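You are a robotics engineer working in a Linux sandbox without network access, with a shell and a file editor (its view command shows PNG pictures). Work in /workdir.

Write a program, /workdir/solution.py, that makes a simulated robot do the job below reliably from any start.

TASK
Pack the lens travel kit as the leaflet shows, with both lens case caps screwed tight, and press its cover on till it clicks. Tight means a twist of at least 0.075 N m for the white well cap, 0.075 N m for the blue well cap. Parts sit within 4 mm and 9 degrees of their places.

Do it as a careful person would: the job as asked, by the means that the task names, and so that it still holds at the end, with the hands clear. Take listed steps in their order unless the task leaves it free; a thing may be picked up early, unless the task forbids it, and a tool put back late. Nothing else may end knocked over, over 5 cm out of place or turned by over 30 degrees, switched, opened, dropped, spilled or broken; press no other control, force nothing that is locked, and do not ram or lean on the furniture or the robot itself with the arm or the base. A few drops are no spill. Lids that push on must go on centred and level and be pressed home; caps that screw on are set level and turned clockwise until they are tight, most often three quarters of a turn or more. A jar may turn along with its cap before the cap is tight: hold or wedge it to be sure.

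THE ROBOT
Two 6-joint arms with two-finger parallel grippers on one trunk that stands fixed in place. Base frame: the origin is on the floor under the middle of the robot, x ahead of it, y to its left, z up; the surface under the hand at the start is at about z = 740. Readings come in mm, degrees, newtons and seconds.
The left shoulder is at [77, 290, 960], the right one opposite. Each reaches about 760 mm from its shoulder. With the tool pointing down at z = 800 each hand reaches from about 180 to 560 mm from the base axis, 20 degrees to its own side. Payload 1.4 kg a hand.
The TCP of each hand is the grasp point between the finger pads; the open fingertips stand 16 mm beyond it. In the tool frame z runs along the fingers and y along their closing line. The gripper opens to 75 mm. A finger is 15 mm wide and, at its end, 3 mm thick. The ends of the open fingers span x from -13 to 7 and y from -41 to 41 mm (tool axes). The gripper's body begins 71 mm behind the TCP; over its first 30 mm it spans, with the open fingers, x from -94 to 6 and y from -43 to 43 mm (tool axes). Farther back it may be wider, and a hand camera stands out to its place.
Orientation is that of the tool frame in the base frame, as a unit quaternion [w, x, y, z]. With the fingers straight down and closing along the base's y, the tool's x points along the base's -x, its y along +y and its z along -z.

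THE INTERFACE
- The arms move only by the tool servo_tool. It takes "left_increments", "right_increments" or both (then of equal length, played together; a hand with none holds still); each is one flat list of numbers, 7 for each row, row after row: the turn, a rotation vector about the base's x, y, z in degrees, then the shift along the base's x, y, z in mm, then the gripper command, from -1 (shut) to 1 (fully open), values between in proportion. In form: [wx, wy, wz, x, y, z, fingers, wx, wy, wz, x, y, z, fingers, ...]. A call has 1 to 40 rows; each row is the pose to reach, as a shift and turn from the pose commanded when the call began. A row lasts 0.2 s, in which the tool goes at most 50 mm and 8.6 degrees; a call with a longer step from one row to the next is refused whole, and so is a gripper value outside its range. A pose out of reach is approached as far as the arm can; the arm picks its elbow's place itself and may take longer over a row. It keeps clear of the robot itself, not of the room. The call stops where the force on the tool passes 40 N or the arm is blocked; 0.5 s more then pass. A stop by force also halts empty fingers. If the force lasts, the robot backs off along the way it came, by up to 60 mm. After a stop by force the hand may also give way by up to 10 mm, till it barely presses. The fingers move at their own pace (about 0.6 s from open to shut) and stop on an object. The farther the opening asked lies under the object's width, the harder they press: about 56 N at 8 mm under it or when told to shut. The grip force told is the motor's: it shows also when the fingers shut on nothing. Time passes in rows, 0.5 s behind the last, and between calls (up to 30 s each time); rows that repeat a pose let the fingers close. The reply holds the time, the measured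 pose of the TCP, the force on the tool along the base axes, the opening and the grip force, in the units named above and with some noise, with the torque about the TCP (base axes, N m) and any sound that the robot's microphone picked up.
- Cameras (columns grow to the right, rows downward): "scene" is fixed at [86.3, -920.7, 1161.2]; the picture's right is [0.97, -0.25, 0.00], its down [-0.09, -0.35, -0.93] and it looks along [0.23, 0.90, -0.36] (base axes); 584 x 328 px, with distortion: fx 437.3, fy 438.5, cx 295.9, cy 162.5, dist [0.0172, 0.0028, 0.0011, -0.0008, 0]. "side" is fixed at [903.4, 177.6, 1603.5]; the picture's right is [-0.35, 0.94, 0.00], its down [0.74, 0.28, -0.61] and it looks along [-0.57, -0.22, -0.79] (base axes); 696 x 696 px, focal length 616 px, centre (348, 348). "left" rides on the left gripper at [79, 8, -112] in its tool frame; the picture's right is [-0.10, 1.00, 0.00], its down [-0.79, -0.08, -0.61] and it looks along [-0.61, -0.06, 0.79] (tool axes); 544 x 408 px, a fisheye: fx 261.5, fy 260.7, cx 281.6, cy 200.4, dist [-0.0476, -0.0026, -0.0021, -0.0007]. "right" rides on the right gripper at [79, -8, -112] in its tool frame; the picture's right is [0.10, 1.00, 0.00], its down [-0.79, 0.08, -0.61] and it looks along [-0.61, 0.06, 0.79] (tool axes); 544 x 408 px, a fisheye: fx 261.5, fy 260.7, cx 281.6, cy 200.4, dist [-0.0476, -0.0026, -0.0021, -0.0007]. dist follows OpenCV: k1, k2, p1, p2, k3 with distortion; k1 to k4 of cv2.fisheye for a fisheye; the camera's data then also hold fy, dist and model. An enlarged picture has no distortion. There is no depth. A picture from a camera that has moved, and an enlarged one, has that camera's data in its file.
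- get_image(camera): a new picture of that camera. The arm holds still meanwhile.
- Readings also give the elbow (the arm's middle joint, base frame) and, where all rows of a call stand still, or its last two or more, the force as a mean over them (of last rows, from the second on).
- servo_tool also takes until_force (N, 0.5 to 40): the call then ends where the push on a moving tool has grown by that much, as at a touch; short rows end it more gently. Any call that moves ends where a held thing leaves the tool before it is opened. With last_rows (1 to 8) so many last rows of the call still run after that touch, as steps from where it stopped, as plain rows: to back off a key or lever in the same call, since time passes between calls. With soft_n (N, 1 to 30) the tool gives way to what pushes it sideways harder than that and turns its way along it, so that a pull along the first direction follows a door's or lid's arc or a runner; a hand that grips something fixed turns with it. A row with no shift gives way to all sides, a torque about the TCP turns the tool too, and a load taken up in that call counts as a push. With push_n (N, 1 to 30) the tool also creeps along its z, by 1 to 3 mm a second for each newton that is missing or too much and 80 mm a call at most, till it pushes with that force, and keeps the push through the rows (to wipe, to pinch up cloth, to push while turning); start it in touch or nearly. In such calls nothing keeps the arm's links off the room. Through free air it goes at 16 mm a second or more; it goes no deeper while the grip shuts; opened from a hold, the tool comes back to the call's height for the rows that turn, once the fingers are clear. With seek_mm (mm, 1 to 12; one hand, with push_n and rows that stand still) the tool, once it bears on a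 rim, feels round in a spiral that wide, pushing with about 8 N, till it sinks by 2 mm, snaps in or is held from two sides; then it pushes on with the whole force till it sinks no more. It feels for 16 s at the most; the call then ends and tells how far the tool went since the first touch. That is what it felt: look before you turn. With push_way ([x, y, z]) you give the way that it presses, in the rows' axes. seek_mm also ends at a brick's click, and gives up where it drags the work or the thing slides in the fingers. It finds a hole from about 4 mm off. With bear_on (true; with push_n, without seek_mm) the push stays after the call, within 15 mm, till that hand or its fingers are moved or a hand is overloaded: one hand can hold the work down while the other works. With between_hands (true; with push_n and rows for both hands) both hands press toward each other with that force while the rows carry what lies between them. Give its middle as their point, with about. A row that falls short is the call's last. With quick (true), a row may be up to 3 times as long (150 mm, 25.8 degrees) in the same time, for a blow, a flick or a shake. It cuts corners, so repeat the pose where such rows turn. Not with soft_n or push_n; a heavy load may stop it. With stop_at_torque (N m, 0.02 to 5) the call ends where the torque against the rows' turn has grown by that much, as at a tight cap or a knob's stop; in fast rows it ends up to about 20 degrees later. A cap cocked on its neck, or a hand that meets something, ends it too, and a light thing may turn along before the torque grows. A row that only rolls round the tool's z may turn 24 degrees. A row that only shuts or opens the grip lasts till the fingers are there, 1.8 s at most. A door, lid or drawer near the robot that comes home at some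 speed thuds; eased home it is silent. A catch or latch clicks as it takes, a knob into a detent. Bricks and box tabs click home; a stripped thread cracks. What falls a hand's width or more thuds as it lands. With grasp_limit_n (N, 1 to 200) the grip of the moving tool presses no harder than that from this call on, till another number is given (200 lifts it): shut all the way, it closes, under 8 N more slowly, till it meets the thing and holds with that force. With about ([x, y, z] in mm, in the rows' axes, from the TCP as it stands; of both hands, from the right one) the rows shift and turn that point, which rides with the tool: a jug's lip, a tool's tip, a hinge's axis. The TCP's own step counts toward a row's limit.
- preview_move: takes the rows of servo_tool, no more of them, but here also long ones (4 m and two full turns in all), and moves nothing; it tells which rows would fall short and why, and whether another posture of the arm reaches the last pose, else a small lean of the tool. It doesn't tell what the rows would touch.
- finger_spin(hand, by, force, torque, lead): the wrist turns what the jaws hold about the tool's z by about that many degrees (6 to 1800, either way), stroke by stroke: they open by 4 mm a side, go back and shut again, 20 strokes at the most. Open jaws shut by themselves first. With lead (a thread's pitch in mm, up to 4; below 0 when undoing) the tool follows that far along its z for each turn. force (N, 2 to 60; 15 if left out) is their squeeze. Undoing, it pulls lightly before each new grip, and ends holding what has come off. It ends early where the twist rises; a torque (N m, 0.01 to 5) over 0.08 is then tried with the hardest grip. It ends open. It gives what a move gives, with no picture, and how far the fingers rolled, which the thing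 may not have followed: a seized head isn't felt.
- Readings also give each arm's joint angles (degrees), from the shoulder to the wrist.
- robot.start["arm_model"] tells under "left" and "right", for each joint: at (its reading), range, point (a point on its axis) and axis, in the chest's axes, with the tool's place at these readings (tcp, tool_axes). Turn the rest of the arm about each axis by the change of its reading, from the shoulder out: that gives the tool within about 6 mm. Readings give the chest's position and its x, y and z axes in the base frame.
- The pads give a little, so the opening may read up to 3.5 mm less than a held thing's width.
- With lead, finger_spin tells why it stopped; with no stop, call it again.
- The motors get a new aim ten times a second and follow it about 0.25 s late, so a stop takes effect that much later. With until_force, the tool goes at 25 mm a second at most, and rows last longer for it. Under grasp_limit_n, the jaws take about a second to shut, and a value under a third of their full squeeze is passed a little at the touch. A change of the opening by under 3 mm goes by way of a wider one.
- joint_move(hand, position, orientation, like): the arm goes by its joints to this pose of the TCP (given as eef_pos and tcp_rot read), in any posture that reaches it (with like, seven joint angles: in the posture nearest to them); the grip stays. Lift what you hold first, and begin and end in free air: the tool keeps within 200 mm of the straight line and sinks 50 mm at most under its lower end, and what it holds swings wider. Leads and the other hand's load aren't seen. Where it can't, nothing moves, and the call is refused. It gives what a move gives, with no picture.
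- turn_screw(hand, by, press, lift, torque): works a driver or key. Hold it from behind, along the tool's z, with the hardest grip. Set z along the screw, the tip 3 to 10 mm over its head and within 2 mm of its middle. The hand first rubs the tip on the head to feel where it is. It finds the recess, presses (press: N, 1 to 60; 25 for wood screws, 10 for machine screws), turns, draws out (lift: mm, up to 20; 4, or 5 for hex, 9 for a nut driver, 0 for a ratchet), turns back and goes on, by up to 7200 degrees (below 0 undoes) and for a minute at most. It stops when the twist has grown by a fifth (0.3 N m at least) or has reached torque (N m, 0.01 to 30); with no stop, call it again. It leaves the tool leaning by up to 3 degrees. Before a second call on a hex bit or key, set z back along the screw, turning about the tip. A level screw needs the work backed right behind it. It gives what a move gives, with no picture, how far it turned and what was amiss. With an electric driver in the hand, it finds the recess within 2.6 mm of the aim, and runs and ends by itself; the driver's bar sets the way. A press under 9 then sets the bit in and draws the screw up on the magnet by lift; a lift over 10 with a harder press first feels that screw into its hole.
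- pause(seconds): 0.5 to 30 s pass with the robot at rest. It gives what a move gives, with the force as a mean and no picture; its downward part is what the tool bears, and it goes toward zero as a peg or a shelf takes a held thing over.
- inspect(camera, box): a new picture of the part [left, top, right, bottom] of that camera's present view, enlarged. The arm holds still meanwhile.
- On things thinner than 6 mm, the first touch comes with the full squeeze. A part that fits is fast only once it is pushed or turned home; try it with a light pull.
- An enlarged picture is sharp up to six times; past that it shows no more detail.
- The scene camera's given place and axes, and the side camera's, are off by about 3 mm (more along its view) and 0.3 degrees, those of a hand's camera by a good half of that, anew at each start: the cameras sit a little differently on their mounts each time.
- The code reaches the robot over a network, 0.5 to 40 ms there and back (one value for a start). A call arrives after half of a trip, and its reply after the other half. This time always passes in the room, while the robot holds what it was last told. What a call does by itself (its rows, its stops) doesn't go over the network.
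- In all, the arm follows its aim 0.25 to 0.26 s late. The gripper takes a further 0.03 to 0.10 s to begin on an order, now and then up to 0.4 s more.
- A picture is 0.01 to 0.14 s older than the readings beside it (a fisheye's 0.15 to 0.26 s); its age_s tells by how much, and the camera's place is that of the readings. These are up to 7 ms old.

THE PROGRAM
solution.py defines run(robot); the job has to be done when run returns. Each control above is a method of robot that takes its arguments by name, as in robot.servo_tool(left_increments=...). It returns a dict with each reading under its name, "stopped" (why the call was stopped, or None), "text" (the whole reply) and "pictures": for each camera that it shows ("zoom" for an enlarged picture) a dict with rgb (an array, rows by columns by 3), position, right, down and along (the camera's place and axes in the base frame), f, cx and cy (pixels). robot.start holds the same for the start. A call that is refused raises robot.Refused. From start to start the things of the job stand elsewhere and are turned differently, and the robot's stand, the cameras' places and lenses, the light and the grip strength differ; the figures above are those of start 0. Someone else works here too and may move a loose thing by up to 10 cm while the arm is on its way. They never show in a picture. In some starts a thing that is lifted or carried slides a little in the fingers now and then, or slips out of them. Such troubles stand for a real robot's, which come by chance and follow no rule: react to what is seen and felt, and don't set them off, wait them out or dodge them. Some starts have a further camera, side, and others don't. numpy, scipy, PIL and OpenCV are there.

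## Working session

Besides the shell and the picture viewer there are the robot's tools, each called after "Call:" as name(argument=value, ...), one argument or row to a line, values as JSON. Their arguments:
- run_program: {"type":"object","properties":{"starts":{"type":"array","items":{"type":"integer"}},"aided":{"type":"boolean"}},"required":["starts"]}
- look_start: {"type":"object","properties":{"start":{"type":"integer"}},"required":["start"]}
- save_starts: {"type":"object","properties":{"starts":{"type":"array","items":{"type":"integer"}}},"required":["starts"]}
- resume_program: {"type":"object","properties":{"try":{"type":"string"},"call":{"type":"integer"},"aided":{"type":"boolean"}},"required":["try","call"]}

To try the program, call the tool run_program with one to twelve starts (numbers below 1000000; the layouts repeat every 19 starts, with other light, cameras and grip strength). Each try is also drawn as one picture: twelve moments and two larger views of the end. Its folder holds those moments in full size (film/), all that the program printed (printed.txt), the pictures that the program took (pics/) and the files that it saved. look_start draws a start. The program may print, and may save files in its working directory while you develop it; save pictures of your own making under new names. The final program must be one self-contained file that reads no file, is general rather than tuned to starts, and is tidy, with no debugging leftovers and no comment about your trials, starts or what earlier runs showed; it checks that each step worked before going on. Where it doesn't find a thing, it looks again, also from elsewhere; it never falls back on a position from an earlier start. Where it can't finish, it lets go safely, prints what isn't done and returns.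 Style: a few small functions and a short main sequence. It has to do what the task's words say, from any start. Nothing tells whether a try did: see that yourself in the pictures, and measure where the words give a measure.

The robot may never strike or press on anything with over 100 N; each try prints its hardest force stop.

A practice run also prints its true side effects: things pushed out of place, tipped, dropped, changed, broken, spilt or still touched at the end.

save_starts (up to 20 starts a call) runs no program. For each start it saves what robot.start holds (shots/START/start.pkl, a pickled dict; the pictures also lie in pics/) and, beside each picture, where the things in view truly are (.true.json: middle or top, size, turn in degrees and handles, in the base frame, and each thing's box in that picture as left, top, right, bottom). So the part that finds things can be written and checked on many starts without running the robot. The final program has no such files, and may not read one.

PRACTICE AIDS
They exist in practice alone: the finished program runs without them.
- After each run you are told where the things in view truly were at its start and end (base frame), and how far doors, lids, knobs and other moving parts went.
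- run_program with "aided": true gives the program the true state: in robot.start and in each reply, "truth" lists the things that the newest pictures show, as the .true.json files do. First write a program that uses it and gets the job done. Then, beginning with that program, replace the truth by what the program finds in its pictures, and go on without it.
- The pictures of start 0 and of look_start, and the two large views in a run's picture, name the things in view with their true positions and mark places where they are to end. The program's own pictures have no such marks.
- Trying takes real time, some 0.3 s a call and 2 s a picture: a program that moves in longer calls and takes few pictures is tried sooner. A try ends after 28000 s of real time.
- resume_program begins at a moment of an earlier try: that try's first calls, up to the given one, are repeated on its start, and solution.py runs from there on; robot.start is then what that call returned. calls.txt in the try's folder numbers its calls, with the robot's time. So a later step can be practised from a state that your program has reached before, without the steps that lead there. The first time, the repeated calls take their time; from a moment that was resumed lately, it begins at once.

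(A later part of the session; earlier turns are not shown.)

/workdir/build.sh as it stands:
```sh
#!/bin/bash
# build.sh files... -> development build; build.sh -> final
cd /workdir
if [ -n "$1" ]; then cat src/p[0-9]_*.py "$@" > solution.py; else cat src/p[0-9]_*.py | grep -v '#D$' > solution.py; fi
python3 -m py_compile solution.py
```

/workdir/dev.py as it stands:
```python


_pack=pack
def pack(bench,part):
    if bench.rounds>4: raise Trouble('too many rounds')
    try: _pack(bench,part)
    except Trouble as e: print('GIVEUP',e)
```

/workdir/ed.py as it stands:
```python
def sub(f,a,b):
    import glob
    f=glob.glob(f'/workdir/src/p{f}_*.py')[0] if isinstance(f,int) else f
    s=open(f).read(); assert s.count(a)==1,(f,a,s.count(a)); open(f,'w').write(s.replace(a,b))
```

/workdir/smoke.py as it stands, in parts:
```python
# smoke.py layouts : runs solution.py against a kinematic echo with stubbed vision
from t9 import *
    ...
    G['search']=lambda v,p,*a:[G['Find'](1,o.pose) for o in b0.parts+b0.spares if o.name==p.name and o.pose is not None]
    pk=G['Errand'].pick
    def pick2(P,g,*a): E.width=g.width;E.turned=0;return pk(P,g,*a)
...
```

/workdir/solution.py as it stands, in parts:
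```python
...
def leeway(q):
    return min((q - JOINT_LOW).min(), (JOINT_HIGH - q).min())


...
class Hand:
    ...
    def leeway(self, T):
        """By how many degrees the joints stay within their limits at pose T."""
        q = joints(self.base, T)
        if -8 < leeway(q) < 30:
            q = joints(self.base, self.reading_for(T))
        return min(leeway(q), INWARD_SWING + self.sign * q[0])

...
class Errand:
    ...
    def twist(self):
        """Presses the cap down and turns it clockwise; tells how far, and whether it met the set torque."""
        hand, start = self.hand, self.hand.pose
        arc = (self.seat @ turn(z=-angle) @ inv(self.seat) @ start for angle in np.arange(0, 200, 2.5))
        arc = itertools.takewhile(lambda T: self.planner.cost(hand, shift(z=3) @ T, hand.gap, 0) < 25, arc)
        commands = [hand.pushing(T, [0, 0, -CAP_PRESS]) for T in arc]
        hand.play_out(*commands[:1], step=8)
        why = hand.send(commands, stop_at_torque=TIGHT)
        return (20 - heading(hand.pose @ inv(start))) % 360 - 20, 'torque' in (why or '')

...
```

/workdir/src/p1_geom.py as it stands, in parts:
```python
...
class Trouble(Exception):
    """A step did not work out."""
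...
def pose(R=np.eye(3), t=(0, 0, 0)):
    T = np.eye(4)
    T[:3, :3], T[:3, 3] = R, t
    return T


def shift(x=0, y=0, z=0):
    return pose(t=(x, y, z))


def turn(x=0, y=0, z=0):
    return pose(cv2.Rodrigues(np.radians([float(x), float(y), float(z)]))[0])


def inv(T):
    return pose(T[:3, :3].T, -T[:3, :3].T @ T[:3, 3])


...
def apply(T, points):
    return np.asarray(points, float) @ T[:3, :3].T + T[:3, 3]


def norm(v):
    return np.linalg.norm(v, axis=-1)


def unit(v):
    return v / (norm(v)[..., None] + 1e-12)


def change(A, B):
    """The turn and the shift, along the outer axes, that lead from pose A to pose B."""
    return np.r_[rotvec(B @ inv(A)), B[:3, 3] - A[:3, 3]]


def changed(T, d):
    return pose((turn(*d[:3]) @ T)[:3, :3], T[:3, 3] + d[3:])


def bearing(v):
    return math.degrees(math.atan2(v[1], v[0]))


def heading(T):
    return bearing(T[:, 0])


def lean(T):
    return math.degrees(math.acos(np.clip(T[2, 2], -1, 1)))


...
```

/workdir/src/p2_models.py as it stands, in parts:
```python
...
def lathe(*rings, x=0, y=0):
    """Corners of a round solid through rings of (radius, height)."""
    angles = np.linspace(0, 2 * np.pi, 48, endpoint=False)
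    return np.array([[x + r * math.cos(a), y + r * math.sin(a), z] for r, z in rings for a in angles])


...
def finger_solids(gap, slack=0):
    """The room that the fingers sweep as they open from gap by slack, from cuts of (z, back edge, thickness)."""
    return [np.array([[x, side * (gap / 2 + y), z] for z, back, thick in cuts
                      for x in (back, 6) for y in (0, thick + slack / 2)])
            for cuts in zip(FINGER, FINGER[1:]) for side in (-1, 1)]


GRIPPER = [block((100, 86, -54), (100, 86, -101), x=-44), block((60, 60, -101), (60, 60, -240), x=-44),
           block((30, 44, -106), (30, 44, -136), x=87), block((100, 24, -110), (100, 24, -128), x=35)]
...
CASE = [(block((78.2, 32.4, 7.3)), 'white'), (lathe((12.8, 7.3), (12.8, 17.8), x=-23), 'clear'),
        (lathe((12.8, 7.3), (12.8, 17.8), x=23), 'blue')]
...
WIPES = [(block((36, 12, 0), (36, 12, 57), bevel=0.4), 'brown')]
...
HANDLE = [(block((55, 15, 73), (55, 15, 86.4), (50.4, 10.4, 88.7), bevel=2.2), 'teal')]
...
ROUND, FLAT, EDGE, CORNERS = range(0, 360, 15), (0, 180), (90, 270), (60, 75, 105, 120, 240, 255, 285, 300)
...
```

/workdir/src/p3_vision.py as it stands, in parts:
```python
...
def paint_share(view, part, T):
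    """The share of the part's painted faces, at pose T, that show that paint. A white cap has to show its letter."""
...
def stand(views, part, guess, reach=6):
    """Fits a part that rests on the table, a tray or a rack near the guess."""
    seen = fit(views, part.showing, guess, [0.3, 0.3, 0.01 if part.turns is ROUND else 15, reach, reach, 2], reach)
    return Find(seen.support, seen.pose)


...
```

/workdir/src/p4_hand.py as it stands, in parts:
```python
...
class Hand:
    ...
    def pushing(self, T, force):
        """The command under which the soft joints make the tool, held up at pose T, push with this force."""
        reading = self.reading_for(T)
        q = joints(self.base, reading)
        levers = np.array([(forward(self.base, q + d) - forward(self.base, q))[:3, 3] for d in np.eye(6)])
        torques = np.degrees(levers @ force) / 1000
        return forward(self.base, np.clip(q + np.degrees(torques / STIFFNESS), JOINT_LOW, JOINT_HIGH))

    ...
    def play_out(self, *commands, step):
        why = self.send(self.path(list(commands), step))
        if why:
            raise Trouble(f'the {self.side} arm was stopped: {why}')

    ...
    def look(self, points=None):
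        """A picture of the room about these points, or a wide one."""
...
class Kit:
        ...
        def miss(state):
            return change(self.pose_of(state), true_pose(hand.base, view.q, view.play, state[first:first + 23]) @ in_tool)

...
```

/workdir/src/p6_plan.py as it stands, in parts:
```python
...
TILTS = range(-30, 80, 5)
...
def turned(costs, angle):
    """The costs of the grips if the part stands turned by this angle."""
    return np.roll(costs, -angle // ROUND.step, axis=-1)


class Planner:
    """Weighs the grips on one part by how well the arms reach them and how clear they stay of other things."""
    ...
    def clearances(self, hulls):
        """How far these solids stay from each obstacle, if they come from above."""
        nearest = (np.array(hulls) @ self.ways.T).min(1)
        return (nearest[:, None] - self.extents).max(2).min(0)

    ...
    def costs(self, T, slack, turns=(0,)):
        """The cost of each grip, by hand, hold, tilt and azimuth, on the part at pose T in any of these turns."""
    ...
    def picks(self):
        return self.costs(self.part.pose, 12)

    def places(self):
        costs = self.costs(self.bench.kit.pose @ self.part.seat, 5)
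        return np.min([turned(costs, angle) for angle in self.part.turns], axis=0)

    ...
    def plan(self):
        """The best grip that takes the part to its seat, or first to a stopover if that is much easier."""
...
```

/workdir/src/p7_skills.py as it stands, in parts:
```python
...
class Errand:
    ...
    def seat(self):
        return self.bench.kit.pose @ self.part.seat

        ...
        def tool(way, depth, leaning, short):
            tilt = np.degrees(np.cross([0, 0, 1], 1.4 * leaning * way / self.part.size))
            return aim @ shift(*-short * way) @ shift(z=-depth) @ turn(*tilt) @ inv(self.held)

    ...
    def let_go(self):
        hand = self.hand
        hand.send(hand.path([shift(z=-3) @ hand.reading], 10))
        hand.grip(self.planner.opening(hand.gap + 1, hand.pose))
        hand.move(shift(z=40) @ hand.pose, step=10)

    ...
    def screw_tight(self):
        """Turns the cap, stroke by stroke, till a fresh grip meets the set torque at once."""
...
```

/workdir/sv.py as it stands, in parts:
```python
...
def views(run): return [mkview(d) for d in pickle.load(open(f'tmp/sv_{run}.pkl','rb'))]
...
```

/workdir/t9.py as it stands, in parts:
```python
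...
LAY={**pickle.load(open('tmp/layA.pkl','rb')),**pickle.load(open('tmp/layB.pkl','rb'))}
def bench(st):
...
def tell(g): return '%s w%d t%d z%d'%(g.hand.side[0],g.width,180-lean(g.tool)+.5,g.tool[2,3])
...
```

```bash
cd /workdir && cat > q.py <<'E'
from ed import sub
# holds
sub(2,"""# A way to hold a part: the fingertips' height, its width there, the bearings of the tool's x, a cost and the place.
Hold = collections.namedtuple('Hold', 'tips width bearings risk x', defaults=(ROUND, 0, 0))""",
"""# A way to hold a part: the fingertips' height, its width there, the bearings of the tool's x, a cost,
# the place along the part, and how far the fingertips reach past that place.
Hold = collections.namedtuple('Hold', 'tips width bearings risk x bite', defaults=(ROUND, 0, 0, 6))


def bottle_holds(height, width):
    \"\"\"The higher and shallower holds are for bottles that stand at the end of the arm's reach.\"\"\"
    return [Hold(height - below, width, risk=risk, bite=bite)
            for below, bite, risk in ((19, 6, 0), (11, 3, 5), (9, 0, 12), (7.5, -2.5, 25))]""")
sub(2,"[Hold(51, 19.5), Hold(60, 19.5, risk=5)], ROUND))","bottle_holds(70, 19.5), ROUND))")
sub(2,"[Hold(41, 13.2), Hold(50, 13.2, risk=5)], ROUND))","bottle_holds(60, 13.2), ROUND))")
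sub(6,"TILTS = range(-30, 80, 5)","TILTS = (*range(-30, 70, 5), 68, 71, 73, 75)")
sub(6,"""    bite = 6 if tilt < 70 else 2
    height = hold.tips + bite *""","""    height = hold.tips + hold.bite *""")
sub(6,"shift(0.5, 0, bite - 16)","shift(0.5, 0, hold.bite - 16)")
sub(5,"(40, 220, 18, 40, 0)]","(40, 220, 18, 40, 0), (318, 238, 2, 0, 0)]")
sub(5,"the tray's rim and rack,","the tray and its rack,")
# resync
sub(4,"self.command, self.opening = self.reading, 75","self.command, self.doubt, self.opening = self.reading, 0, 75")
sub(4,"""                self.command = self.reading
                return self.reply""","""                self.command, self.doubt = self.reading, 1
                return self.reply""")
sub(4,'''Where it comes to rest tells the robot's own command, which stops shift."""''','''Stops shift the robot's own command; where it rests tells how far."""''')
sub(4,"""            off = change(self.command, self.reading)
            print('     flown', off)  #D
            if norm(off[:3]) < 2.5 and norm(off[3:]) < 9:
                self.command = changed(self.command, off * np.repeat([0.4, 0.15], 3))
                return
            self.command = self.reading
""","""            print('     flown', change(self.command, self.reading), '%.2f' % self.doubt)  #D
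            off = self.doubt * change(self.command, self.reading)
            self.command, self.doubt = changed(self.command, off), self.doubt / (1 + self.doubt)
            if norm(off[3:]) < 9:
                return
""")
sub(4,"            if norm(miss) > 7:","            if norm(miss[:2]) > 7 or miss[2] < -9:")
# pick
sub(7,'''    def pick(self, grip):
        """Takes the part after a close look."""
''','''    def approach(self, grip):
        """Comes down over the part, and makes sure of its place on the way."""
''')
sub(7,"""        for approach in (hand.fly, hand.move):
            approach(shift""","""        for go in (hand.fly, hand.move):
            go(shift""")
sub(7,"""            score, T = stand(views, part, T, 8)
            print('     pre %.2f %.2f' % (score, paint_share(views[-1], part, T)), change(old, T), 'z %.1f' % T[2, 3])  #D
            if score < 0.4:
                raise Trouble('it is not where it was')
""","""            T = stand(views, part, T, 8).pose
            print('     pre %.2f %.2f' % (stand(views[-1:], part, T, 3).score, paint_share(views[-1], part, T)), change(old, T), 'z %.1f' % T[2, 3])  #D
            if stand(views[-1:], part, T, 3).score < 0.35 or paint_share(views[-1], part, T) < 0.15:
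                raise Trouble('it is not where it was')
        part.pose = T

    def pick(self, grip):
        part, hand = self.part, self.hand
        T, part.pose = part.pose, None
""")
sub(7,"""        cost, grip, stopover = self.planner.plan()
        print('==', part.name, REC.n, grip.hand.side, 'cost %.1f width %d tilt %.0f z %.0f' % (cost, grip.width, 180 - lean(grip.tool), grip.tool[2, 3]), part.pose[:3, 3], 'HOP' * (stopover is not None))  #D
        if cost > 1000:
            part.pose = None
            raise Trouble('no hand gets at it')
""","""        for _ in range(2):  # An awkward grip is chosen anew after the close look.
            cost, grip, stopover = self.planner.plan()
            print('==', part.name, REC.n, grip.hand.side, 'cost %.1f width %d tilt %.0f z %.0f' % (cost, grip.width, 180 - lean(grip.tool), grip.tool[2, 3]), part.pose[:3, 3], 'HOP' * (stopover is not None))  #D
            if cost > 1000:
                part.pose = None
                raise Trouble('no hand gets at it')
            self.approach(grip)
            if cost < 15:
                break
""")
# peck
sub(7,"""        against the far wall and set upright.
""","""        against the far wall and set upright. The last push is straight down, so that a bevel can lead it in.
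""")
sub(7,"""        stages = [(-8, 1, 2.3, 0), (7, 1, 2.3, 0), (8, 1, 0, 3), (8, 1, 0, 3), (12, 0, 0, 1.5), (14, 0, 0, 0)]
        self.hand.play_out(*(self.hand.pushing(tool(way, *stage), push * aim[:3, :3] @ unit(way))
                             for *stage, push in stages), step=3.5)
""","""        stages = [(-8, 1, 2.3, 0, 0), (5, 1, 2.3, 0, 0.7), (5, 1, 0, 3, 1.2), (5, 1, 0, 3, 1.2),
                  (6, 0, 0, 1.5, 2.5), (7, 0, 0, 0, 4)]
        self.hand.play_out(*(self.hand.pushing(tool(way, *stage), aim[:3, :3] @ (on * unit(way) - [0, 0, down]))
                             for *stage, on, down in stages), step=3.5)
""")
sub(7,"                if total < 180:","                if total < 200:")
E
python3 q.py && ./build.sh dev.py rec.py && (OMP_NUM_THREADS=1 python3 t9.py 10 17 9 13 5 & OMP_NUM_THREADS=1 python3 smoke.py 10 17 ; wait)
```

```text
10 | calls | 264 | pics | 82 | t 308 | The lens case: it is not where it was. | The lens case: it is not where it was. | The lens case: it is not where it was. | The lens case: it is not where it was. | The lens case: it is not where it was. | GIVEUP the lens case could not be packed | Stopped: too many rounds. Not done: lens case, white cap, bl
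17 | calls | 264 | pics | 82 | t 307 | The lens case: it is not where it was. | The lens case: it is not where it was. | The lens case: it is not where it was. | The lens case: it is not where it was. | The lens case: it is not where it was. | GIVEUP the lens case could not be packed | Stopped: too many rounds. Not done: lens case, white cap, bl
10; solution c4 r w19 t50 z65 ; cleaner  c86 r w19 t75 z72 ; t30
17; saline b c34 r w19 t71 z69 ; t31
9; wipes c213 r w37 t65 z51 ; cleaner  c5 r w19 t55 z65 ; t34
13; cleaner  c4 r w19 t50 z65 ; t30
5; t34
```

```bash
cd /workdir && python3 - <<'E'
from ed import sub
sub('smoke.py',"    pk=G['Errand'].pick","    G['paint_share']=lambda *a:1\n    pk=G['Errand'].pick")
E
cat > q.py <<'E'
from t9 import *
for st in sorted(LAY):
    b=bench(st);h=b.hands[0]
    print(st,*['%s %d a%d'%(p.name[:7],norm((p.pose[:3,3]-h.base-h.errors[9:12])[:2]),(heading(p.pose)-bearing(p.pose[:3,3]-h.base)+90)%180-90) for p in b.parts if p.pose is not None and p.pose[1,3]<0 and not 230<norm((p.pose[:3,3]-h.base)[:2])<620],sep='; ')
b=bench(9);p=[x for x in b.parts if x.name=='wipes'][0]
print(p.pose[:3,3],heading(p.pose),b.tray[:2,3],[(o.name,o.pose[:3,3].round()) for o in b.parts[13:] if o.pose is not None])
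E
python3 q.py
```

```text
0; wipes 175 a11
2; white c 650 a-76; solutio 620 a87; cleaner 683 a-82
3
4; white c 634 a86; wipes 680 a-25
5; white c 195 a-74; solutio 179 a86; saline  225 a76; cleaner 622 a-63
6
7; drops b 224 a76
8; blue ca 183 a51; saline  150 a-54
9; wipes 721 a-43; cleaner 703 a-70
10; cleaner 769 a86
11
13; cleaner 678 a-86
14
15; blue ca 224 a-75; wipes 195 a81
16; white c 173 a78
17; saline  759 a-89
18
[ 784.32 -349.07  742.95] 133.08661072940725 [ 485.55 -367.63] [('tweezers tube', array([ 526., -381.,  747.])), ('wand', array([ 526., -445.,  746.])), ('solution bottle', array([ 605., -520.,  740.])), ('saline bottle', array([324., -19., 740.])), ('cleaner bottle', array([ 747., -474.,  741.])), ('drops bottle', array([ 500., -201.,  740.])), ('cover', array([538., 212., 745.]))]
```

```bash
cd /workdir && cat > q.py <<'E'
from t9 import *
for st,name in((9,'wipes'),(10,'cleaner bottle'),(17,'saline bottle')):
    b=bench(st);p=[x for x in b.parts if x.name==name][0]
    for o in b.parts[:b.parts.index(p)]: o.pose=b.kit.pose@o.seat;o.packed=True
    P=Planner(b,p);pl=P.places()
    for skew in((0,15,30,45) if st==9 else (0,)):
        pk=P.costs(p.pose@turn(z=skew),12)
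        for i,h in enumerate(p.holds):
            k=np.unravel_index(pk[0,i].argmin(),pk[0,i].shape)
            if pk[0,i].min()<1e9:
                g=P.grip((0,i,*k));cl=P.clearances(apply(p.pose@turn(z=skew)@g.tool,finger_solids(g.width,12)+GRIPPER))
                print(st,skew,i,'pick %.1f tilt %d az %d'%(pk[0,i].min(),TILTS[k[0]],k[1]*15),'both %.1f'%(pk+pl)[0,i].min(),'clear %.1f'%cl.min(),cl.argmin()-len(cl))
E
python3 q.py
```

```text
9 0 2 pick 52.0 tilt 65 az 240 both 213.0 clear -3.5 -8
9 15 0 pick 96960.3 tilt 68 az 180 both 96978.2 clear -22.9 -3
9 15 2 pick 12704.3 tilt 71 az 240 both 12916.4 clear -17.7 -8
9 30 0 pick 18.8 tilt 60 az 180 both 32.6 clear -0.8 -3
9 45 0 pick 3.5 tilt 60 az 180 both 17.2 clear 12.3 -8
10 0 3 pick 54.4 tilt 75 az 90 both 85.5 clear -1.7 -4
17 0 0 pick 675.5 tilt 73 az 90 both 683.7 clear -9.6 -8
17 0 1 pick 24.5 tilt 71 az 90 both 33.7 clear -0.4 -8
17 0 2 pick 20.5 tilt 71 az 90 both 36.7 clear 2.9 -8
17 0 3 pick 30.8 tilt 71 az 90 both 60.0 clear 5.7 -8
```

```bash
cd /workdir && cat > q.py <<'E'
from ed import sub
sub(2,"ROUND, FLAT, EDGE, CORNERS = range(0, 360, 15), (0, 180), (90, 270), (60, 75, 105, 120, 240, 255, 285, 300)",
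"ROUND, FLAT, EDGE, ASKEW = range(0, 360, 15), (0, 180), (90, 270), (30, 45, 135, 150, 210, 225, 315, 330)\nRISKY = 10  # Holds of this cost and over only serve to fetch a part nearer.")
sub(2,"Hold(39, 37, CORNERS, 5)]","Hold(39, 33, ASKEW, 15)]")
sub(6,"""        costs = self.costs(self.bench.kit.pose @ self.part.seat, 5)
""","""        \"\"\"The costs at the seat, where the camera of a steeply tilted tool sees little of the kit.\"\"\"
        costs = self.costs(self.bench.kit.pose @ self.part.seat, 5) + (np.array(TILTS)[:, None] / 48) ** 8
        costs[:, [hold.risk >= RISKY for hold in self.part.holds]] = np.inf
""")
sub(7,"        swivel = 3 if self.part.solids is CASE or self.part.solids is WIPES and across.max() < 0.99 else 0.1\n","        swivel = 3 if self.part.solids is CASE else 0.1\n")
sub(7,"        if not 0.8 * width - 2 < self.hand.gap < width + 1.5:","        if not 0.8 * self.part.holds[0].width - 2 < self.hand.gap < width + 1.5:")
sub(7,"""        self.let_go()
        self.part.pose = T
""","""        self.let_go()
""")
sub(7,"""            self.screw_tight()
        elif part.solids is HANDLE:""","""            self.screw_tight()
        elif part.solids is HANDLE:""")
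E
python3 q.py && ./build.sh dev.py rec.py && (OMP_NUM_THREADS=1 python3 t9.py 10 17 9 4 8 & OMP_NUM_THREADS=1 python3 smoke.py 10 9 ; wait)
```

```text
10 | calls | 796 | pics | 283 | t 773 | twist left tilt 13 turn 187 False 31.5 [ -3.29 -21.03 - | twist left tilt 5 turn 90 True 31.5 [ -6.31 -19.9  -39. | twist left tilt 10 turn -0 True 31.5 [ -7.07 -20.02 -39 | twist right tilt 10 turn 185 False 31.5 [-21.91 -11.81 | twist right tilt 3 turn 92 True 31.5 [-13.07  -6.02 -36 | twist right tilt 6 turn 0 True 31.5 [-18.17  -3.94 -36. | The kit is packed and its cover has clicked on.
9 | calls | 701 | pics | 233 | t 757 | twist right tilt 6 turn 185 False 31.5 [ 26.57   8.31 - | twist right tilt 3 turn 92 True 31.5 [  8.06   3.02 -34 | twist right tilt 4 turn 0 True 31.5 [ 15.62  -2.87 -34. | twist right tilt 8 turn 197 False 31.5 [ 20.04  -3.38 - | twist right tilt 3 turn 80 True 31.5 [ 12.42  -7.33 -28 | twist right tilt 9 turn 0 True 31.5 [ 20.25 -10.16 -29. | The wipes: no hand gets at it. | The wipes: no hand gets at it. | The wipes: no hand gets at it. | The wipes: no hand gets at it. | The wipes: no hand gets at it. | GIVEUP the wipes could not be packed | Stopped: too many rounds. Not done: wipes, tweezers tube, wa
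10; solution c6 r w19 t50 z65 ; cleaner  cinf r w19 t30 z68 ; t30
17; saline b c57 r w19 t71 z69 ; t31
9; wipes cinf r w12 t30 z56 ; cleaner  c8 r w19 t55 z65 ; t34
4; mirror c6 l w5 t50 z59 ; wipes c7 r w12 t50 z53 ; t35
8; t35
```

```bash
cd /workdir && cat > q.py <<'E'
from t9 import *
for st,name in((9,'wipes'),(10,'cleaner bottle'),(17,'saline bottle')):
    b=bench(st);p=[x for x in b.parts if x.name==name][0]
    for o in b.parts[:b.parts.index(p)]: o.pose=b.kit.pose@o.seat;o.packed=True
    P=Planner(b,p);pl=P.places();pk=P.picks();print(st,'pick %.1f place %.1f'%(pk.min(),pl.min()))
    room = lathe((norm(p.size[:2]) / 2, 0))
    spots=[b.tray@shift(x,y,4) for x in(-105,-35,110) for y in(-65,0,65)]+[b.tray@shift(x,y,0) for x,y in((195,-100),(195,0),(195,60),(120,-160),(40,-160),(120,160),(-40,-160))]
    for s in spots:
        c=P.clearances([apply(s,room)]);cs=P.costs(s,12,ROUND)
        print('  ',(inv(b.tray)@s)[:2,3].round(),'clear %.1f'%c.min(),c.argmin()-len(c),'there %.1f'%min((pk+turned(cs,a)).min() for a in ROUND),'on %.1f'%min((pl+turned(cs,a)).min() for a in ROUND))
E
python3 q.py
```

```text
9 pick 18.5 place 0.6
   [-105.  -65.] clear 2.0 -4 there 36.5 on 0.7
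   [-105.    0.] clear 2.0 -4 there 36.6 on 0.7
   [-105.   65.] clear 2.0 -4 there 36.9 on 0.7
   [-35. -65.] clear 2.0 -4 there 36.5 on 0.7
   [-35.   0.] clear 2.0 -4 there 36.6 on 0.7
   [-35.  65.] clear 2.0 -4 there 36.5 on 0.7
   [110. -65.] clear 2.0 -4 there 36.6 on 1.3
   [110.   0.] clear 2.0 -4 there 36.6 on 1.1
   [110.  65.] clear 2.0 -4 there 36.4 on 1.0
   [ 195. -100.] clear 2.0 -1 there 36.5 on 4.5
   [195.   0.] clear 2.0 -1 there 37.5 on 3.2
   [195.  60.] clear 2.0 -1 there 37.0 on 3.5
   [ 120. -160.] clear -24.9 -27 there 46.0 on 15.4
   [  40. -160.] clear 2.0 -1 there 36.4 on 0.8
   [120. 160.] clear 2.0 -1 there 36.5 on 1.3
   [ -40. -160.] clear 2.0 -1 there 36.5 on 0.7
10 pick 54.4 place 0.9
   [-105.  -65.] clear 2.0 -4 there 85.5 on 2.3
   [-105.    0.] clear 2.0 -4 there 86.0 on 2.3
   [-105.   65.] clear 2.0 -4 there 85.7 on 2.3
   [-35. -65.] clear 0.6 -17 there 85.9 on 2.3
   [-35.  -0.] clear 2.0 -4 there 86.7 on 2.3
   [-35.  65.] clear 2.0 -4 there 85.2 on 2.3
   [110. -65.] clear 2.0 -4 there 84.7 on 2.3
   [110.   0.] clear 2.0 -4 there 87.2 on 2.3
   [110.  65.] clear 2.0 -4 there 87.1 on 2.3
   [ 195. -100.] clear 2.0 -1 there 86.6 on 5.7
   [195.   0.] clear 2.0 -1 there 475.2 on 5.6
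   [195.  60.] clear 2.0 -1 there 168.9 on 6.8
   [ 120. -160.] clear 2.0 -1 there 86.6 on 2.3
   [  40. -160.] clear 2.0 -1 there 86.6 on 2.3
   [120. 160.] clear 2.0 -1 there 87.2 on 2.7
   [ -40. -160.] clear 2.0 -1 there 86.9 on 2.3
17 pick 20.5 place 1.1
   [-105.  -65.] clear 2.0 -4 there 34.6 on 2.9
   [-105.    0.] clear 2.0 -4 there 34.5 on 2.9
   [-105.   65.] clear 2.0 -4 there 34.5 on 2.9
   [-35. -65.] clear 2.0 -4 there 33.9 on 2.9
   [-35.   0.] clear -6.3 -21 there 35.1 on 3.3
   [-35.  65.] clear 2.0 -4 there 34.2 on 2.9
   [110. -65.] clear 2.0 -4 there 33.8 on 2.9
   [110.   0.] clear 2.0 -4 there 33.9 on 2.9
   [110.  65.] clear 2.0 -4 there 33.9 on 2.9
   [ 195. -100.] clear 2.0 -1 there 33.8 on 4.0
   [195.   0.] clear 2.0 -1 there 64.9 on 3.5
   [195.  60.] clear 1.9 -3 there 34.9 on 4.9
   [ 120. -160.] clear 2.0 -1 there 33.8 on 2.9
   [  40. -160.] clear 2.0 -1 there 33.8 on 2.9
   [120. 160.] clear 2.0 -1 there 35.2 on 2.9
   [ -40. -160.] clear 2.0 -1 there 34.0 on 2.9
```

```bash
cd /workdir && cat > q.py <<'E'
from ed import sub
sub(6,"room = lathe((norm(self.part.size[:2]) / 2, 0))","room = lathe((norm(self.part.size[:2]) / 2, 4))")
sub(6,"room)]).min() > 2]","room)]).min() > 4]")
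E
python3 q.py && ./build.sh dev.py rec.py && (OMP_NUM_THREADS=1 python3 smoke.py 17 13 & OMP_NUM_THREADS=1 python3 smoke.py 10 9 ; wait) | sed 's/| twist[^|]*//g'
```

```text
17 | calls | 1070 | pics | 229 | t 913 | The white cap: it did not get tight. | The white cap: it did not get tight. | The white cap: it did not get tight. | The white cap: it did not get tight. | The white cap: it did not get tight. | GIVEUP the white cap could not be packed | Stopped: too many rounds. Not done: white cap, blue cap, blu
13 | calls | 801 | pics | 283 | t 828 | The kit is packed and its cover has clicked on.
10 | calls | 969 | pics | 313 | t 995 | == cleaner bottle 692 right cost 34.2 width 19 tilt 71 z 70 | == cleaner bottle 698 right cost 34.2 width 19 tilt 71 z 70 | == cleaner bottle 753 right cost 34.2 width 19 tilt 71 z 70 | == cleaner bottle 761 right cost 34.2 width 19 tilt 71 z 70 | == cleaner bottle 816 right cost 34.2 width 19 tilt 71 z 70 | == cleaner bottle 824 right cost 34.2 width 19 tilt 71 z 70 | == cleaner bottle 879 right cost 34.2 width 19 tilt 71 z 70 | == cleaner bottle 887 right cost 34.2 width 19 tilt 71 z 70 | == cleaner bottle 942 right cost 34.2 width 19 tilt 71 z 70 | == cleaner bottle 950 right cost 34.2 width 19 tilt 71 z 70 | GIVEUP the cleaner bottle could not be packed | Stopped: too many rounds. Not done: cleaner bottle, drops bo
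9 | calls | 814 | pics | 253 | t 901 | == wipes 537 right cost 47.3 width 33 tilt 60 z 52 [ 784.32 | == wipes 543 right cost 47.3 width 33 tilt 60 z 52 [ 784.32 | == wipes 598 right cost 47.3 width 33 tilt 60 z 52 [ 784.32 | == wipes 606 right cost 47.3 width 33 tilt 60 z 52 [ 784.32 | == wipes 661 right cost 47.3 width 33 tilt 60 z 52 [ 784.32 | == wipes 669 right cost 47.3 width 33 tilt 60 z 52 [ 784.32 | == wipes 724 right cost 47.3 width 33 tilt 60 z 52 [ 784.32 | == wipes 732 right cost 47.3 width 33 tilt 60 z 52 [ 784.32 | == wipes 787 right cost 47.3 width 33 tilt 60 z 52 [ 784.32 | == wipes 795 right cost 47.3 width 33 tilt 60 z 52 [ 784.32 | GIVEUP the wipes could not be packed | Stopped: too many rounds. Not done: wipes, tweezers tube, wa
```

```bash
cd /workdir && cat > q.py <<'E'
from t9 import *
for st in (17,10,13):
  b=bench(st);print(st,b.kit.pose[:2,3],heading(b.kit.pose))
  for p in b.parts[1:3]:
    for o in b.parts[:b.parts.index(p)]: o.pose=b.kit.pose@o.seat;o.packed=True
    P=Planner(b,p);seat=b.kit.pose@p.seat
    costs=P.costs(seat,8)[:,:1]
    strokes = np.cumprod([turned(costs, -angle) < 15 for angle in range(0, 195, 15)], axis=0).sum(0)
    tot=costs - 2 * strokes + (np.array(TILTS)[:, None] / 18) ** 2
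    k=np.unravel_index(tot.argmin(),tot.shape);g=P.grip(k)
    print(p.name,seat[:2,3].round(),tell(g),'strokes',strokes[k],np.array([P.cost(g.hand,shift(z=3)@seat@turn(z=-a)@g.tool,31,0) for a in range(0,200,15)]).round())
E
python3 q.py; OMP_NUM_THREADS=1 python3 smoke.py 17 | cut -c1-700
```

```text
17 [553.63  23.96] -98.83327441249331
white cap [502.   3.] r w32 t15 z19 strokes 11 [ 4.  4.  4.  4.  4.  4.  4.  4.  4.  4.  4. inf inf inf]
blue cap [495. -43.] r w32 t5 z18 strokes 13 [ 4.  4.  4.  4.  5.  5.  4.  4.  4.  4.  4.  4.  7. inf]
10 [544.91  32.2 ] -97.04250402336892
white cap [494.   9.] l w32 t10 z19 strokes 13 [ 4.  4.  4.  4.  4.  4.  4.  4.  4.  4.  4.  4.  5. inf]
blue cap [488. -36.] r w32 t10 z19 strokes 13 [ 4.  4.  4.  4.  4.  5.  4.  4.  4.  4.  4.  4.  5. inf]
13 [542.68 -15.96] 167.73637786145449
white cap [525.  37.] l w32 t15 z19 strokes 12 [ 4.  4.  4.  4.  4.  4.  4.  4.  4.  4.  4.  4. inf inf]
blue cap [480.  47.] l w32 t15 z19 strokes 13 [ 4.  4.  4.  4.  4.  4.  4.  4.  4.  4.  4.  4.  7. inf]
17 | calls | 1070 | pics | 229 | t 913 | twist right tilt 20 turn -0 False 31.5 [ 0. -0. -1.] | twist right tilt 20 turn -0 False 31.5 [ 0.    0.12 -1. | twist right tilt 20 turn -0 False 31.5 [ 0.    0.08 -1. | twist right tilt 20 turn 0 False 31.5 [ 0.    0.07 -1. | twist right tilt 20 turn -0 False 31.5 [ 0.    0.07 -1. | twist right tilt 20 turn 0 False 31.5 [ 0.    0.07 -1. | twist right tilt 20 turn 0 False 31.5 [ 0.    0.07 -1. | twist right tilt 20 turn 0 False 31.5 [ 0.    0.07 -1. | twist right tilt 20 turn -0 False 31.5 [ 0.    0.07 -1. | twist right tilt 20 turn 0 False 31.5 [ 0.    0.07 -1. | The white cap: it did not get tight. | twist right tilt 20 turn 0 False 31.5 [ 0. -0. -
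```

```bash
cd /workdir && grep -n -m12 -A14 '== white cap' tmp/smoke.txt | head -40 | cut -c1-150; cp solution.py tmp/sol.bak; python3 - <<'E'
from ed import sub
sub('solution.py',"        arc = itertools.takewhile(","        print('DBG',self.planner.cost(hand, shift(z=3) @ start, hand.gap, 0),hand.leeway(shift(z=3)@start),hand.leeway(shift(z=28)@start),hand.q,change(np.eye(4),hand.drift),self.planner.clearances(apply(start, finger_solids(31,0) + GRIPPER)).min())\n        arc = itertools.takewhile(")
E
OMP_NUM_THREADS=1 timeout 100 python3 smoke.py 17 >/dev/null; grep -m2 -A1 DBG tmp/smoke.txt; cp tmp/sol.bak solution.py
```

```text
67:== white cap 108 right cost 5.6 width 32 tilt 15 z 20 [ 419.23 -177.48  745.33] 
68-     flown [ 0. -0.  0.  0.  0.  0.] 0.00
69-     pre 1.00 1.00 [0. 0. 0. 0. 0. 0.] z 745.3
70-     pre 1.00 1.00 [0. 0. 0. 0. 0. 0.] z 745.3
71-     settle [-0.05  0.14  2.5 ]
72-     settle [-0.03  0.08  1.  ]
73-     gap 31.5 0.1
74-     flown [-0. -0.  0.  0.  0.  0.] 0.00
75-     kit right 1.00 200 [0. 0. 0. 0. 0. 0.]
76-     seen 1.00 [12] [0. 0. 0. 0. 0. 0.]
77-     kit right 1.00 200 [0. 0. 0. 0. 0. 0.]
78-     kit left 1.00 200 [0. 0. 0. 0. 0. 0.]
79-     seen 1.00 [12, 0] [0. 0. 0. 0. 0. 0.]
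80-     peck [0 0] [0. 0.] [ -0.08  -2.57  -0.01  10.61  -0.19 -14.64]
81-     home [ 0.  0. -0.  0.  0. -8.]
--
182:== white cap 306 right cost 5.6 width 32 tilt 15 z 20 [ 419.23 -177.48  745.33] 
183-     flown [ 0. -0.  0.  0.  0.  0.] 0.00
184-     flown [ 0.  0. -0.  0.  0.  0.] 0.00
185-     pre 1.00 1.00 [0. 0. 0. 0. 0. 0.] z 745.3
186-     pre 1.00 1.00 [0. 0. 0. 0. 0. 0.] z 745.3
187-     settle [ 0.  -0.   2.5]
188-     settle [ 0. -0.  1.]
189-     gap 31.5 0.1
190-     flown [ 0. -0. -0.  0.  0.  0.] 0.00
191-     kit right 1.00 200 [0. 0. 0. 0. 0. 0.]
192-     seen 1.00 [12] [0. 0. 0. 0. 0. 0.]
193-     kit right 1.00 200 [0. 0. 0. 0. 0. 0.]
194-     kit left 1.00 200 [0. 0. 0. 0. 0. 0.]
195-     seen 1.00 [12, 0] [0. 0. 0. 0. 0. 0.]
196-     peck [0 0] [0. 0.] [ -0.08  -2.57  -0.01  10.61  -0.19 -14.64]
--
298:== white cap 506 right cost 5.6 width 32 tilt 15 z 20 [ 419.23 -177.48  745.33] 
299-     flown [-0. -0.  0.  0.  0.  0.] 0.00
300-     flown [ 0. -0. -0.  0.  0.  0.] 0.00
301-     pre 1.00 1.00 [0. 0. 0. 0. 0. 0.] z 745.3
302-     pre 1.00 1.00 [0. 0. 0. 0. 0. 0.] z 745.3
303-     settle [ 0.  -0.   2.5]
304-     settle [ 0. -0.  1.]
305-     gap 31.5 0.1
DBG inf 10.294887561560206 -0.5711110943766471 [ 32.27  74.26  29.99  71.96 -20.28 -78.06] [ 0.  0.  0. -0.  0. -0.] 2.699999346407253
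     twist right tilt 20 turn -0 False 31.5 [ 0. -0. -1.]
--
DBG inf 10.312255353182067 -0.5130617427161255 [ 32.31  74.26  30.01  71.94 -20.28 -78.05] [ 0.  0.  0. -0.  0. -0.] 2.664341937026279
     twist right tilt 20 turn -0 False 31.5 [ 0.    0.12 -1.  ]
```

```bash
cd /workdir && cat > q.py <<'E'
from ed import sub
sub(6,"def cost(self, hand, T, width, slack=5):","def cost(self, hand, T, width, slack=5, lift=25):")
sub(6,"hand.leeway(shift(z=25) @ T) < 0","hand.leeway(shift(z=lift) @ T) < 0")
sub(7,"shift(z=3) @ T, hand.gap, 0) < 25","shift(z=3) @ T, hand.gap, 0, 0) < 25")
sub(7,"tool(way, 0, 1, 0), self.hand.gap, 0))","tool(way, 0, 1, 0), self.hand.gap, 0, 8))")
sub(7,"(5, 1, 2.3, 0, 0.7), (5, 1, 0, 3, 1.2), (5, 1, 0, 3, 1.2),","(6, 1, 2.3, 0, 0.4), (6, 1, 0, 3, 1), (6, 1, 0, 3, 1),")
E
python3 q.py && ./build.sh dev.py rec.py && (OMP_NUM_THREADS=1 python3 smoke.py 17 5 & OMP_NUM_THREADS=1 python3 smoke.py 18 8; wait) | sed 's/| twist[^|]*//g'
```

```text
18 | calls | 838 | pics | 295 | t 881 | The blue blister: no hand gets at it. | The kit is packed and its cover has clicked on.
8 | calls | 786 | pics | 281 | t 807 | The kit is packed and its cover has clicked on.
17 | calls | 935 | pics | 301 | t 958 | == saline bottle 658 right cost 80.4 width 19 tilt 73 z 73 [ | == saline bottle 664 right cost 80.4 width 19 tilt 73 z 73 [ | == saline bottle 719 right cost 80.4 width 19 tilt 73 z 73 [ | == saline bottle 727 right cost 80.4 width 19 tilt 73 z 73 [ | == saline bottle 782 right cost 80.4 width 19 tilt 73 z 73 [ | == saline bottle 790 right cost 80.4 width 19 tilt 73 z 73 [ | == saline bottle 845 right cost 80.4 width 19 tilt 73 z 73 [ | == saline bottle 853 right cost 80.4 width 19 tilt 73 z 73 [ | == saline bottle 908 right cost 80.4 width 19 tilt 73 z 73 [ |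 == saline bottle 916 right cost 80.4 width 19 tilt 73 z 73 [ | GIVEUP the saline bottle could not be packed | Stopped: too many rounds. Not done: saline bottle, cleaner b
5 | calls | 786 | pics | 281 | t 789 | The kit is packed and its cover has clicked on.
```

Call:
run_program(
  starts=[12,10,9,18,17],
  aided=true,
)

```text
start 12: the program ran to its end; ended at 1145 s after 793 calls; force stops 0; side effects: none; picture: runs/024_start12/film.png
truly, at the start (base frame, mm): travel kit base middle [526.0, -25.0, 752.0], turned -119.0 degrees; blue lens blister middle [449.0, 343.0, 769.0], turned -86.0 degrees; purple lens blister middle [451.0, 299.0, 769.0], turned -86.0 degrees; purple lens blister middle [454.0, 255.0, 769.0], turned -86.0 degrees; blue lens blister middle [460.0, 167.0, 769.0], turned -86.0 degrees; purple lens blister middle [397.0, 340.0, 769.0], turned -86.0 degrees; blue lens blister middle [400.0, 296.0, 769.0], turned -86.0 degrees; blue lens blister middle [405.0, 208.0, 769.0], turned -86.0 degrees; purple lens blister middle [408.0, 164.0, 769.0], turned -86.0 degrees; sealed solution bottle middle [483.0, -257.0, 779.0], turned 41.0 degrees; sealed saline bottle middle [666.0, -309.0, 779.0], turned -163.0 degrees; sealed cleaner bottle middle [467.0, -362.0, 779.0], turned 41.0 degrees; sealed drops bottle middle [635.0, -189.0, 770.0], turned -80.0 degrees; tweezers tube middle [565.0, -333.0, 779.0], turned -90.0 degrees; lens wand middle [565.0, -398.0, 774.0], turned -90.0 degrees; pocket mirror middle [565.0, -253.0, 778.0], turned -90.0 degrees
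truly, at the end (base frame, mm): travel kit base middle [529.0, -27.0, 752.0], turned -121.0 degrees; blue lens blister middle [539.0, 59.0, 770.0], turned -121.0 degrees; purple lens blister middle [531.0, 8.0, 770.0], turned -121.0 degrees; purple lens blister middle [548.0, -2.0, 770.0], turned -121.0 degrees; blue lens blister middle [573.0, 38.0, 770.0], turned -121.0 degrees; purple lens blister middle [490.0, 34.0, 767.0], turned -120.0 degrees; blue lens blister middle [497.0, 84.0, 763.0], turned -121.0 degrees; blue lens blister middle [556.0, 49.0, 770.0], turned -121.0 degrees; purple lens blister middle [514.0, 18.0, 770.0], turned -123.0 degrees; sealed solution bottle middle [483.0, -257.0, 779.0], turned 41.0 degrees; sealed saline bottle middle [666.0, -309.0, 779.0], turned -163.0 degrees; sealed cleaner bottle middle [467.0, -362.0, 779.0], turned 41.0 degrees; sealed drops bottle middle [635.0, -189.0, 770.0], turned -80.0 degrees; tweezers tube middle [565.0, -333.0, 779.0], turned -90.0 degrees; lens wand middle [565.0, -398.0, 774.0], turned -90.0 degrees; pocket mirror middle [565.0, -253.0, 778.0], turned -90.0 degrees



















































































































































































































































































































































































































































































































































































































































































































































































































































































































































































































































































































































































































































































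



















































































































































































































































































































































































































































































































































































































































































































































































































































































































































































































































































































































































































































































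calls 793 real 1589 cpu 169

start 10: the program ran to its end; ended at 985 s after 687 calls; force stops 0; side effects: none; picture: runs/024_start10/film.png
truly, at the start (base frame, mm): travel kit base middle [540.0, 28.0, 752.0], turned -97.0 degrees; blue lens blister middle [459.0, 388.0, 769.0], turned -91.0 degrees; purple lens blister middle [458.0, 344.0, 769.0], turned -91.0 degrees; purple lens blister middle [458.0, 300.0, 769.0], turned -91.0 degrees; blue lens blister middle [457.0, 212.0, 769.0], turned -91.0 degrees; purple lens blister middle [407.0, 389.0, 769.0], turned -91.0 degrees; blue lens blister middle [406.0, 345.0, 769.0], turned -91.0 degrees; blue lens blister middle [405.0, 257.0, 769.0], turned -91.0 degrees; purple lens blister middle [405.0, 213.0, 769.0], turned -91.0 degrees; sealed solution bottle middle [388.0, -327.0, 779.0], turned -70.0 degrees; sealed saline bottle middle [400.0, -461.0, 775.0], turned 124.0 degrees; sealed cleaner bottle middle [810.0, -287.0, 775.0], turned 73.0 degrees; sealed drops bottle middle [470.0, -353.0, 774.0], turned 83.0 degrees; tweezers tube middle [565.0, -283.0, 779.0], turned -90.0 degrees; lens wand middle [565.0, -348.0, 774.0], turned -90.0 degrees; pocket mirror middle [565.0, -203.0, 778.0], turned -90.0 degrees
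truly, at the end (base frame, mm): travel kit base middle [530.0, 32.0, 752.0], turned -95.0 degrees; blue lens blister middle [541.0, 109.0, 770.0], turned -95.0 degrees; purple lens blister middle [497.0, 65.0, 770.0], turned -95.0 degrees; purple lens blister middle [537.0, 62.0, 770.0], turned -95.0 degrees; blue lens blister middle [501.0, 113.0, 770.0], turned -95.0 degrees; purple lens blister middle [477.0, 67.0, 770.0], turned -95.0 degrees; blue lens blister middle [521.0, 111.0, 770.0], turned -95.0 degrees; blue lens blister middle [481.0, 115.0, 770.0], turned -96.0 degrees; purple lens blister middle [517.0, 63.0, 770.0], turned -95.0 degrees; sealed solution bottle middle [389.0, -327.0, 779.0], turned -70.0 degrees; sealed saline bottle middle [400.0, -461.0, 775.0], turned 124.0 degrees; sealed cleaner bottle middle [810.0, -287.0, 775.0], turned 73.0 degrees; sealed drops bottle middle [471.0, -353.0, 774.0], turned 82.0 degrees; tweezers tube middle [567.0, -283.0, 779.0], turned -90.0 degrees; lens wand middle [566.0, -348.0, 774.0], turned -90.0 degrees; pocket mirror middle [518.0, 23.0, 775.0], turned -96.0 degrees



























































































































































































































































































































































































































































































































































































































































































































































































































































































































































































































































































































































































































































































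











































































































































































































































































































































































































































































































































































































































































































































































































































































































































































































































































































































































































































































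calls 687 real 1450 cpu 116

start 9: the program ran to its end; ended at 739 s after 456 calls; force stops 5, the hardest at 40 N; side effects: none; picture: runs/024_start9/film.png
truly, at the start (base frame, mm): travel kit base middle [473.0, -55.0, 752.0], turned -169.0 degrees; blue lens blister middle [400.0, 304.0, 769.0], turned -92.0 degrees; purple lens blister middle [398.0, 260.0, 769.0], turned -92.0 degrees; purple lens blister middle [397.0, 216.0, 769.0], turned -92.0 degrees; blue lens blister middle [394.0, 128.0, 769.0], turned -92.0 degrees; purple lens blister middle [348.0, 306.0, 769.0], turned -92.0 degrees; blue lens blister middle [347.0, 262.0, 769.0], turned -92.0 degrees; blue lens blister middle [343.0, 174.0, 769.0], turned -92.0 degrees; purple lens blister middle [342.0, 130.0, 769.0], turned -92.0 degrees; sealed solution bottle middle [594.0, -522.0, 775.0], turned 53.0 degrees; sealed saline bottle middle [312.0, -20.0, 775.0], turned 87.0 degrees; sealed cleaner bottle middle [738.0, -477.0, 775.0], turned 109.0 degrees; sealed drops bottle middle [488.0, -203.0, 770.0], turned 101.0 degrees; tweezers tube middle [515.0, -383.0, 779.0], turned -90.0 degrees; lens wand middle [515.0, -448.0, 774.0], turned -90.0 degrees; pocket mirror middle [515.0, -303.0, 778.0], turned -90.0 degrees
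truly, at the end (base frame, mm): travel kit base middle [439.0, -24.0, 752.0], turned -156.0 degrees; blue lens blister middle [503.0, 22.0, 770.0], turned -156.0 degrees; purple lens blister middle [397.0, 261.0, 769.0], turned -93.0 degrees; purple lens blister middle [395.0, 217.0, 769.0], turned -93.0 degrees; blue lens blister middle [512.0, 5.0, 770.0], turned -156.0 degrees; purple lens blister middle [347.0, 307.0, 769.0], turned -93.0 degrees; blue lens blister middle [345.0, 263.0, 769.0], turned -93.0 degrees; blue lens blister middle [341.0, 175.0, 769.0], turned -93.0 degrees; purple lens blister middle [339.0, 131.0, 769.0], turned -93.0 degrees; sealed solution bottle middle [594.0, -522.0, 775.0], turned 53.0 degrees; sealed saline bottle middle [304.0, -22.0, 775.0], turned 93.0 degrees; sealed cleaner bottle middle [738.0, -477.0, 775.0], turned 109.0 degrees; sealed drops bottle middle [488.0, -203.0, 770.0], turned 101.0 degrees; tweezers tube middle [515.0, -383.0, 779.0], turned -90.0 degrees; lens wand middle [515.0, -448.0, 774.0], turned -90.0 degrees; pocket mirror middle [515.0, -303.0, 778.0], turned -90.0 degrees





















































































































































































































































































































































































































































































































































































































































































































































































































































































































































































































































































































































































































































































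


















































































































































































































































































































































































































































































































































































































































































































































































































































































































































































































































































































































































































































































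calls 456 real 974 cpu 113

start 18: the program ran to its end; ended at 1191 s after 884 calls; force stops 0; side effects: none; picture: runs/024_start18/film.png
truly, at the start (base frame, mm): travel kit base middle [444.0, -22.0, 752.0], turned 82.0 degrees; blue lens blister middle [344.0, 353.0, 769.0], turned -90.0 degrees; purple lens blister middle [344.0, 309.0, 769.0], turned -90.0 degrees; purple lens blister middle [344.0, 265.0, 769.0], turned -90.0 degrees; blue lens blister middle [344.0, 177.0, 769.0], turned -90.0 degrees; purple lens blister middle [292.0, 353.0, 769.0], turned -90.0 degrees; blue lens blister middle [292.0, 309.0, 769.0], turned -90.0 degrees; blue lens blister middle [292.0, 221.0, 769.0], turned -90.0 degrees; purple lens blister middle [292.0, 177.0, 769.0], turned -90.0 degrees; sealed solution bottle middle [298.0, -376.0, 779.0], turned -168.0 degrees; sealed saline bottle middle [647.0, -322.0, 775.0], turned -53.0 degrees; sealed cleaner bottle middle [516.0, -363.0, 779.0], turned -76.0 degrees; sealed drops bottle middle [540.0, -499.0, 770.0], turned -69.0 degrees; tweezers tube middle [465.0, -333.0, 779.0], turned -90.0 degrees; lens wand middle [465.0, -398.0, 774.0], turned -90.0 degrees; pocket mirror middle [465.0, -253.0, 778.0], turned -90.0 degrees
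truly, at the end (base frame, mm): travel kit base middle [437.0, -19.0, 752.0], turned 79.0 degrees; blue lens blister middle [439.0, -99.0, 770.0], turned 79.0 degrees; purple lens blister middle [447.0, -51.0, 770.0], turned 79.0 degrees; purple lens blister middle [467.0, -55.0, 770.0], turned 80.0 degrees; blue lens blister middle [478.0, -107.0, 770.0], turned 79.0 degrees; purple lens blister middle [428.0, -48.0, 770.0], turned 79.0 degrees; blue lens blister middle [458.0, -102.0, 770.0], turned 80.0 degrees; blue lens blister middle [419.0, -96.0, 770.0], turned 79.0 degrees; purple lens blister middle [487.0, -60.0, 770.0], turned 79.0 degrees; sealed solution bottle middle [375.0, -86.0, 781.0], turned 167.0 degrees; sealed saline bottle middle [384.0, -42.0, 781.0], turned 26.0 degrees; sealed cleaner bottle middle [392.0, 1.0, 781.0], turned -72.0 degrees; sealed drops bottle middle [400.0, 40.0, 776.0], turned -50.0 degrees; tweezers tube middle [402.0, 75.0, 779.0], turned 4.0 degrees; lens wand middle [438.0, 69.0, 774.0], turned 34.0 degrees; pocket mirror middle [429.0, 25.0, 778.0], turned 79.0 degrees











































































































































































































































































































































































































































































































































































































































































































































































































































































































































































































































































































































































































































































































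



























































































































































































































































































































































































































































































































































































































































































































































































































































































































































































































































































































































































































































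calls 884 real 1905 cpu 109

start 17: the program ran to its end; ended at 578 s after 359 calls; force stops 0; side effects: none; picture: runs/024_start17/film.png
truly, at the start (base frame, mm): travel kit base middle [550.0, 24.0, 752.0], turned -99.0 degrees; blue lens blister middle [444.0, 369.0, 769.0], turned -88.0 degrees; purple lens blister middle [445.0, 325.0, 769.0], turned -88.0 degrees; purple lens blister middle [447.0, 281.0, 769.0], turned -88.0 degrees; blue lens blister middle [449.0, 194.0, 769.0], turned -88.0 degrees; purple lens blister middle [392.0, 368.0, 769.0], turned -88.0 degrees; blue lens blister middle [393.0, 324.0, 769.0], turned -88.0 degrees; blue lens blister middle [396.0, 236.0, 769.0], turned -88.0 degrees; purple lens blister middle [397.0, 192.0, 769.0], turned -88.0 degrees; sealed solution bottle middle [417.0, -353.0, 779.0], turned 167.0 degrees; sealed saline bottle middle [821.0, -241.0, 775.0], turned 106.0 degrees; sealed cleaner bottle middle [509.0, -242.0, 779.0], turned 118.0 degrees; sealed drops bottle middle [425.0, -227.0, 774.0], turned -21.0 degrees; tweezers tube middle [562.0, -269.0, 779.0], turned -90.0 degrees; lens wand middle [562.0, -334.0, 774.0], turned -90.0 degrees; pocket mirror middle [561.0, -189.0, 778.0], turned -90.0 degrees
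truly, at the end (base frame, mm): travel kit base middle [551.0, 26.0, 752.0], turned -99.0 degrees; blue lens blister middle [444.0, 369.0, 769.0], turned -88.0 degrees; purple lens blister middle [445.0, 325.0, 769.0], turned -88.0 degrees; purple lens blister middle [447.0, 281.0, 769.0], turned -88.0 degrees; blue lens blister middle [449.0, 194.0, 769.0], turned -88.0 degrees; purple lens blister middle [392.0, 368.0, 769.0], turned -88.0 degrees; blue lens blister middle [393.0, 324.0, 769.0], turned -88.0 degrees; blue lens blister middle [396.0, 236.0, 769.0], turned -88.0 degrees; purple lens blister middle [397.0, 192.0, 769.0], turned -88.0 degrees; sealed solution bottle middle [417.0, -353.0, 779.0], turned 167.0 degrees; sealed saline bottle middle [821.0, -241.0, 775.0], turned 106.0 degrees; sealed cleaner bottle middle [509.0, -242.0, 779.0], turned 118.0 degrees; sealed drops bottle middle [425.0, -227.0, 774.0], turned -21.0 degrees; tweezers tube middle [562.0, -269.0, 779.0], turned -90.0 degrees; lens wand middle [562.0, -334.0, 774.0], turned -90.0 degrees; pocket mirror middle [561.0, -189.0, 778.0], turned -90.0 degrees



















































































































































































































































































































































































































































































































































































































































































































































































































































































































































































































































































































































































































































































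




















































































































































































































































































































































































































































































































































































































































































































































































































































































































































































































































































































































































































































































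calls 359 real 757 cpu 128
```

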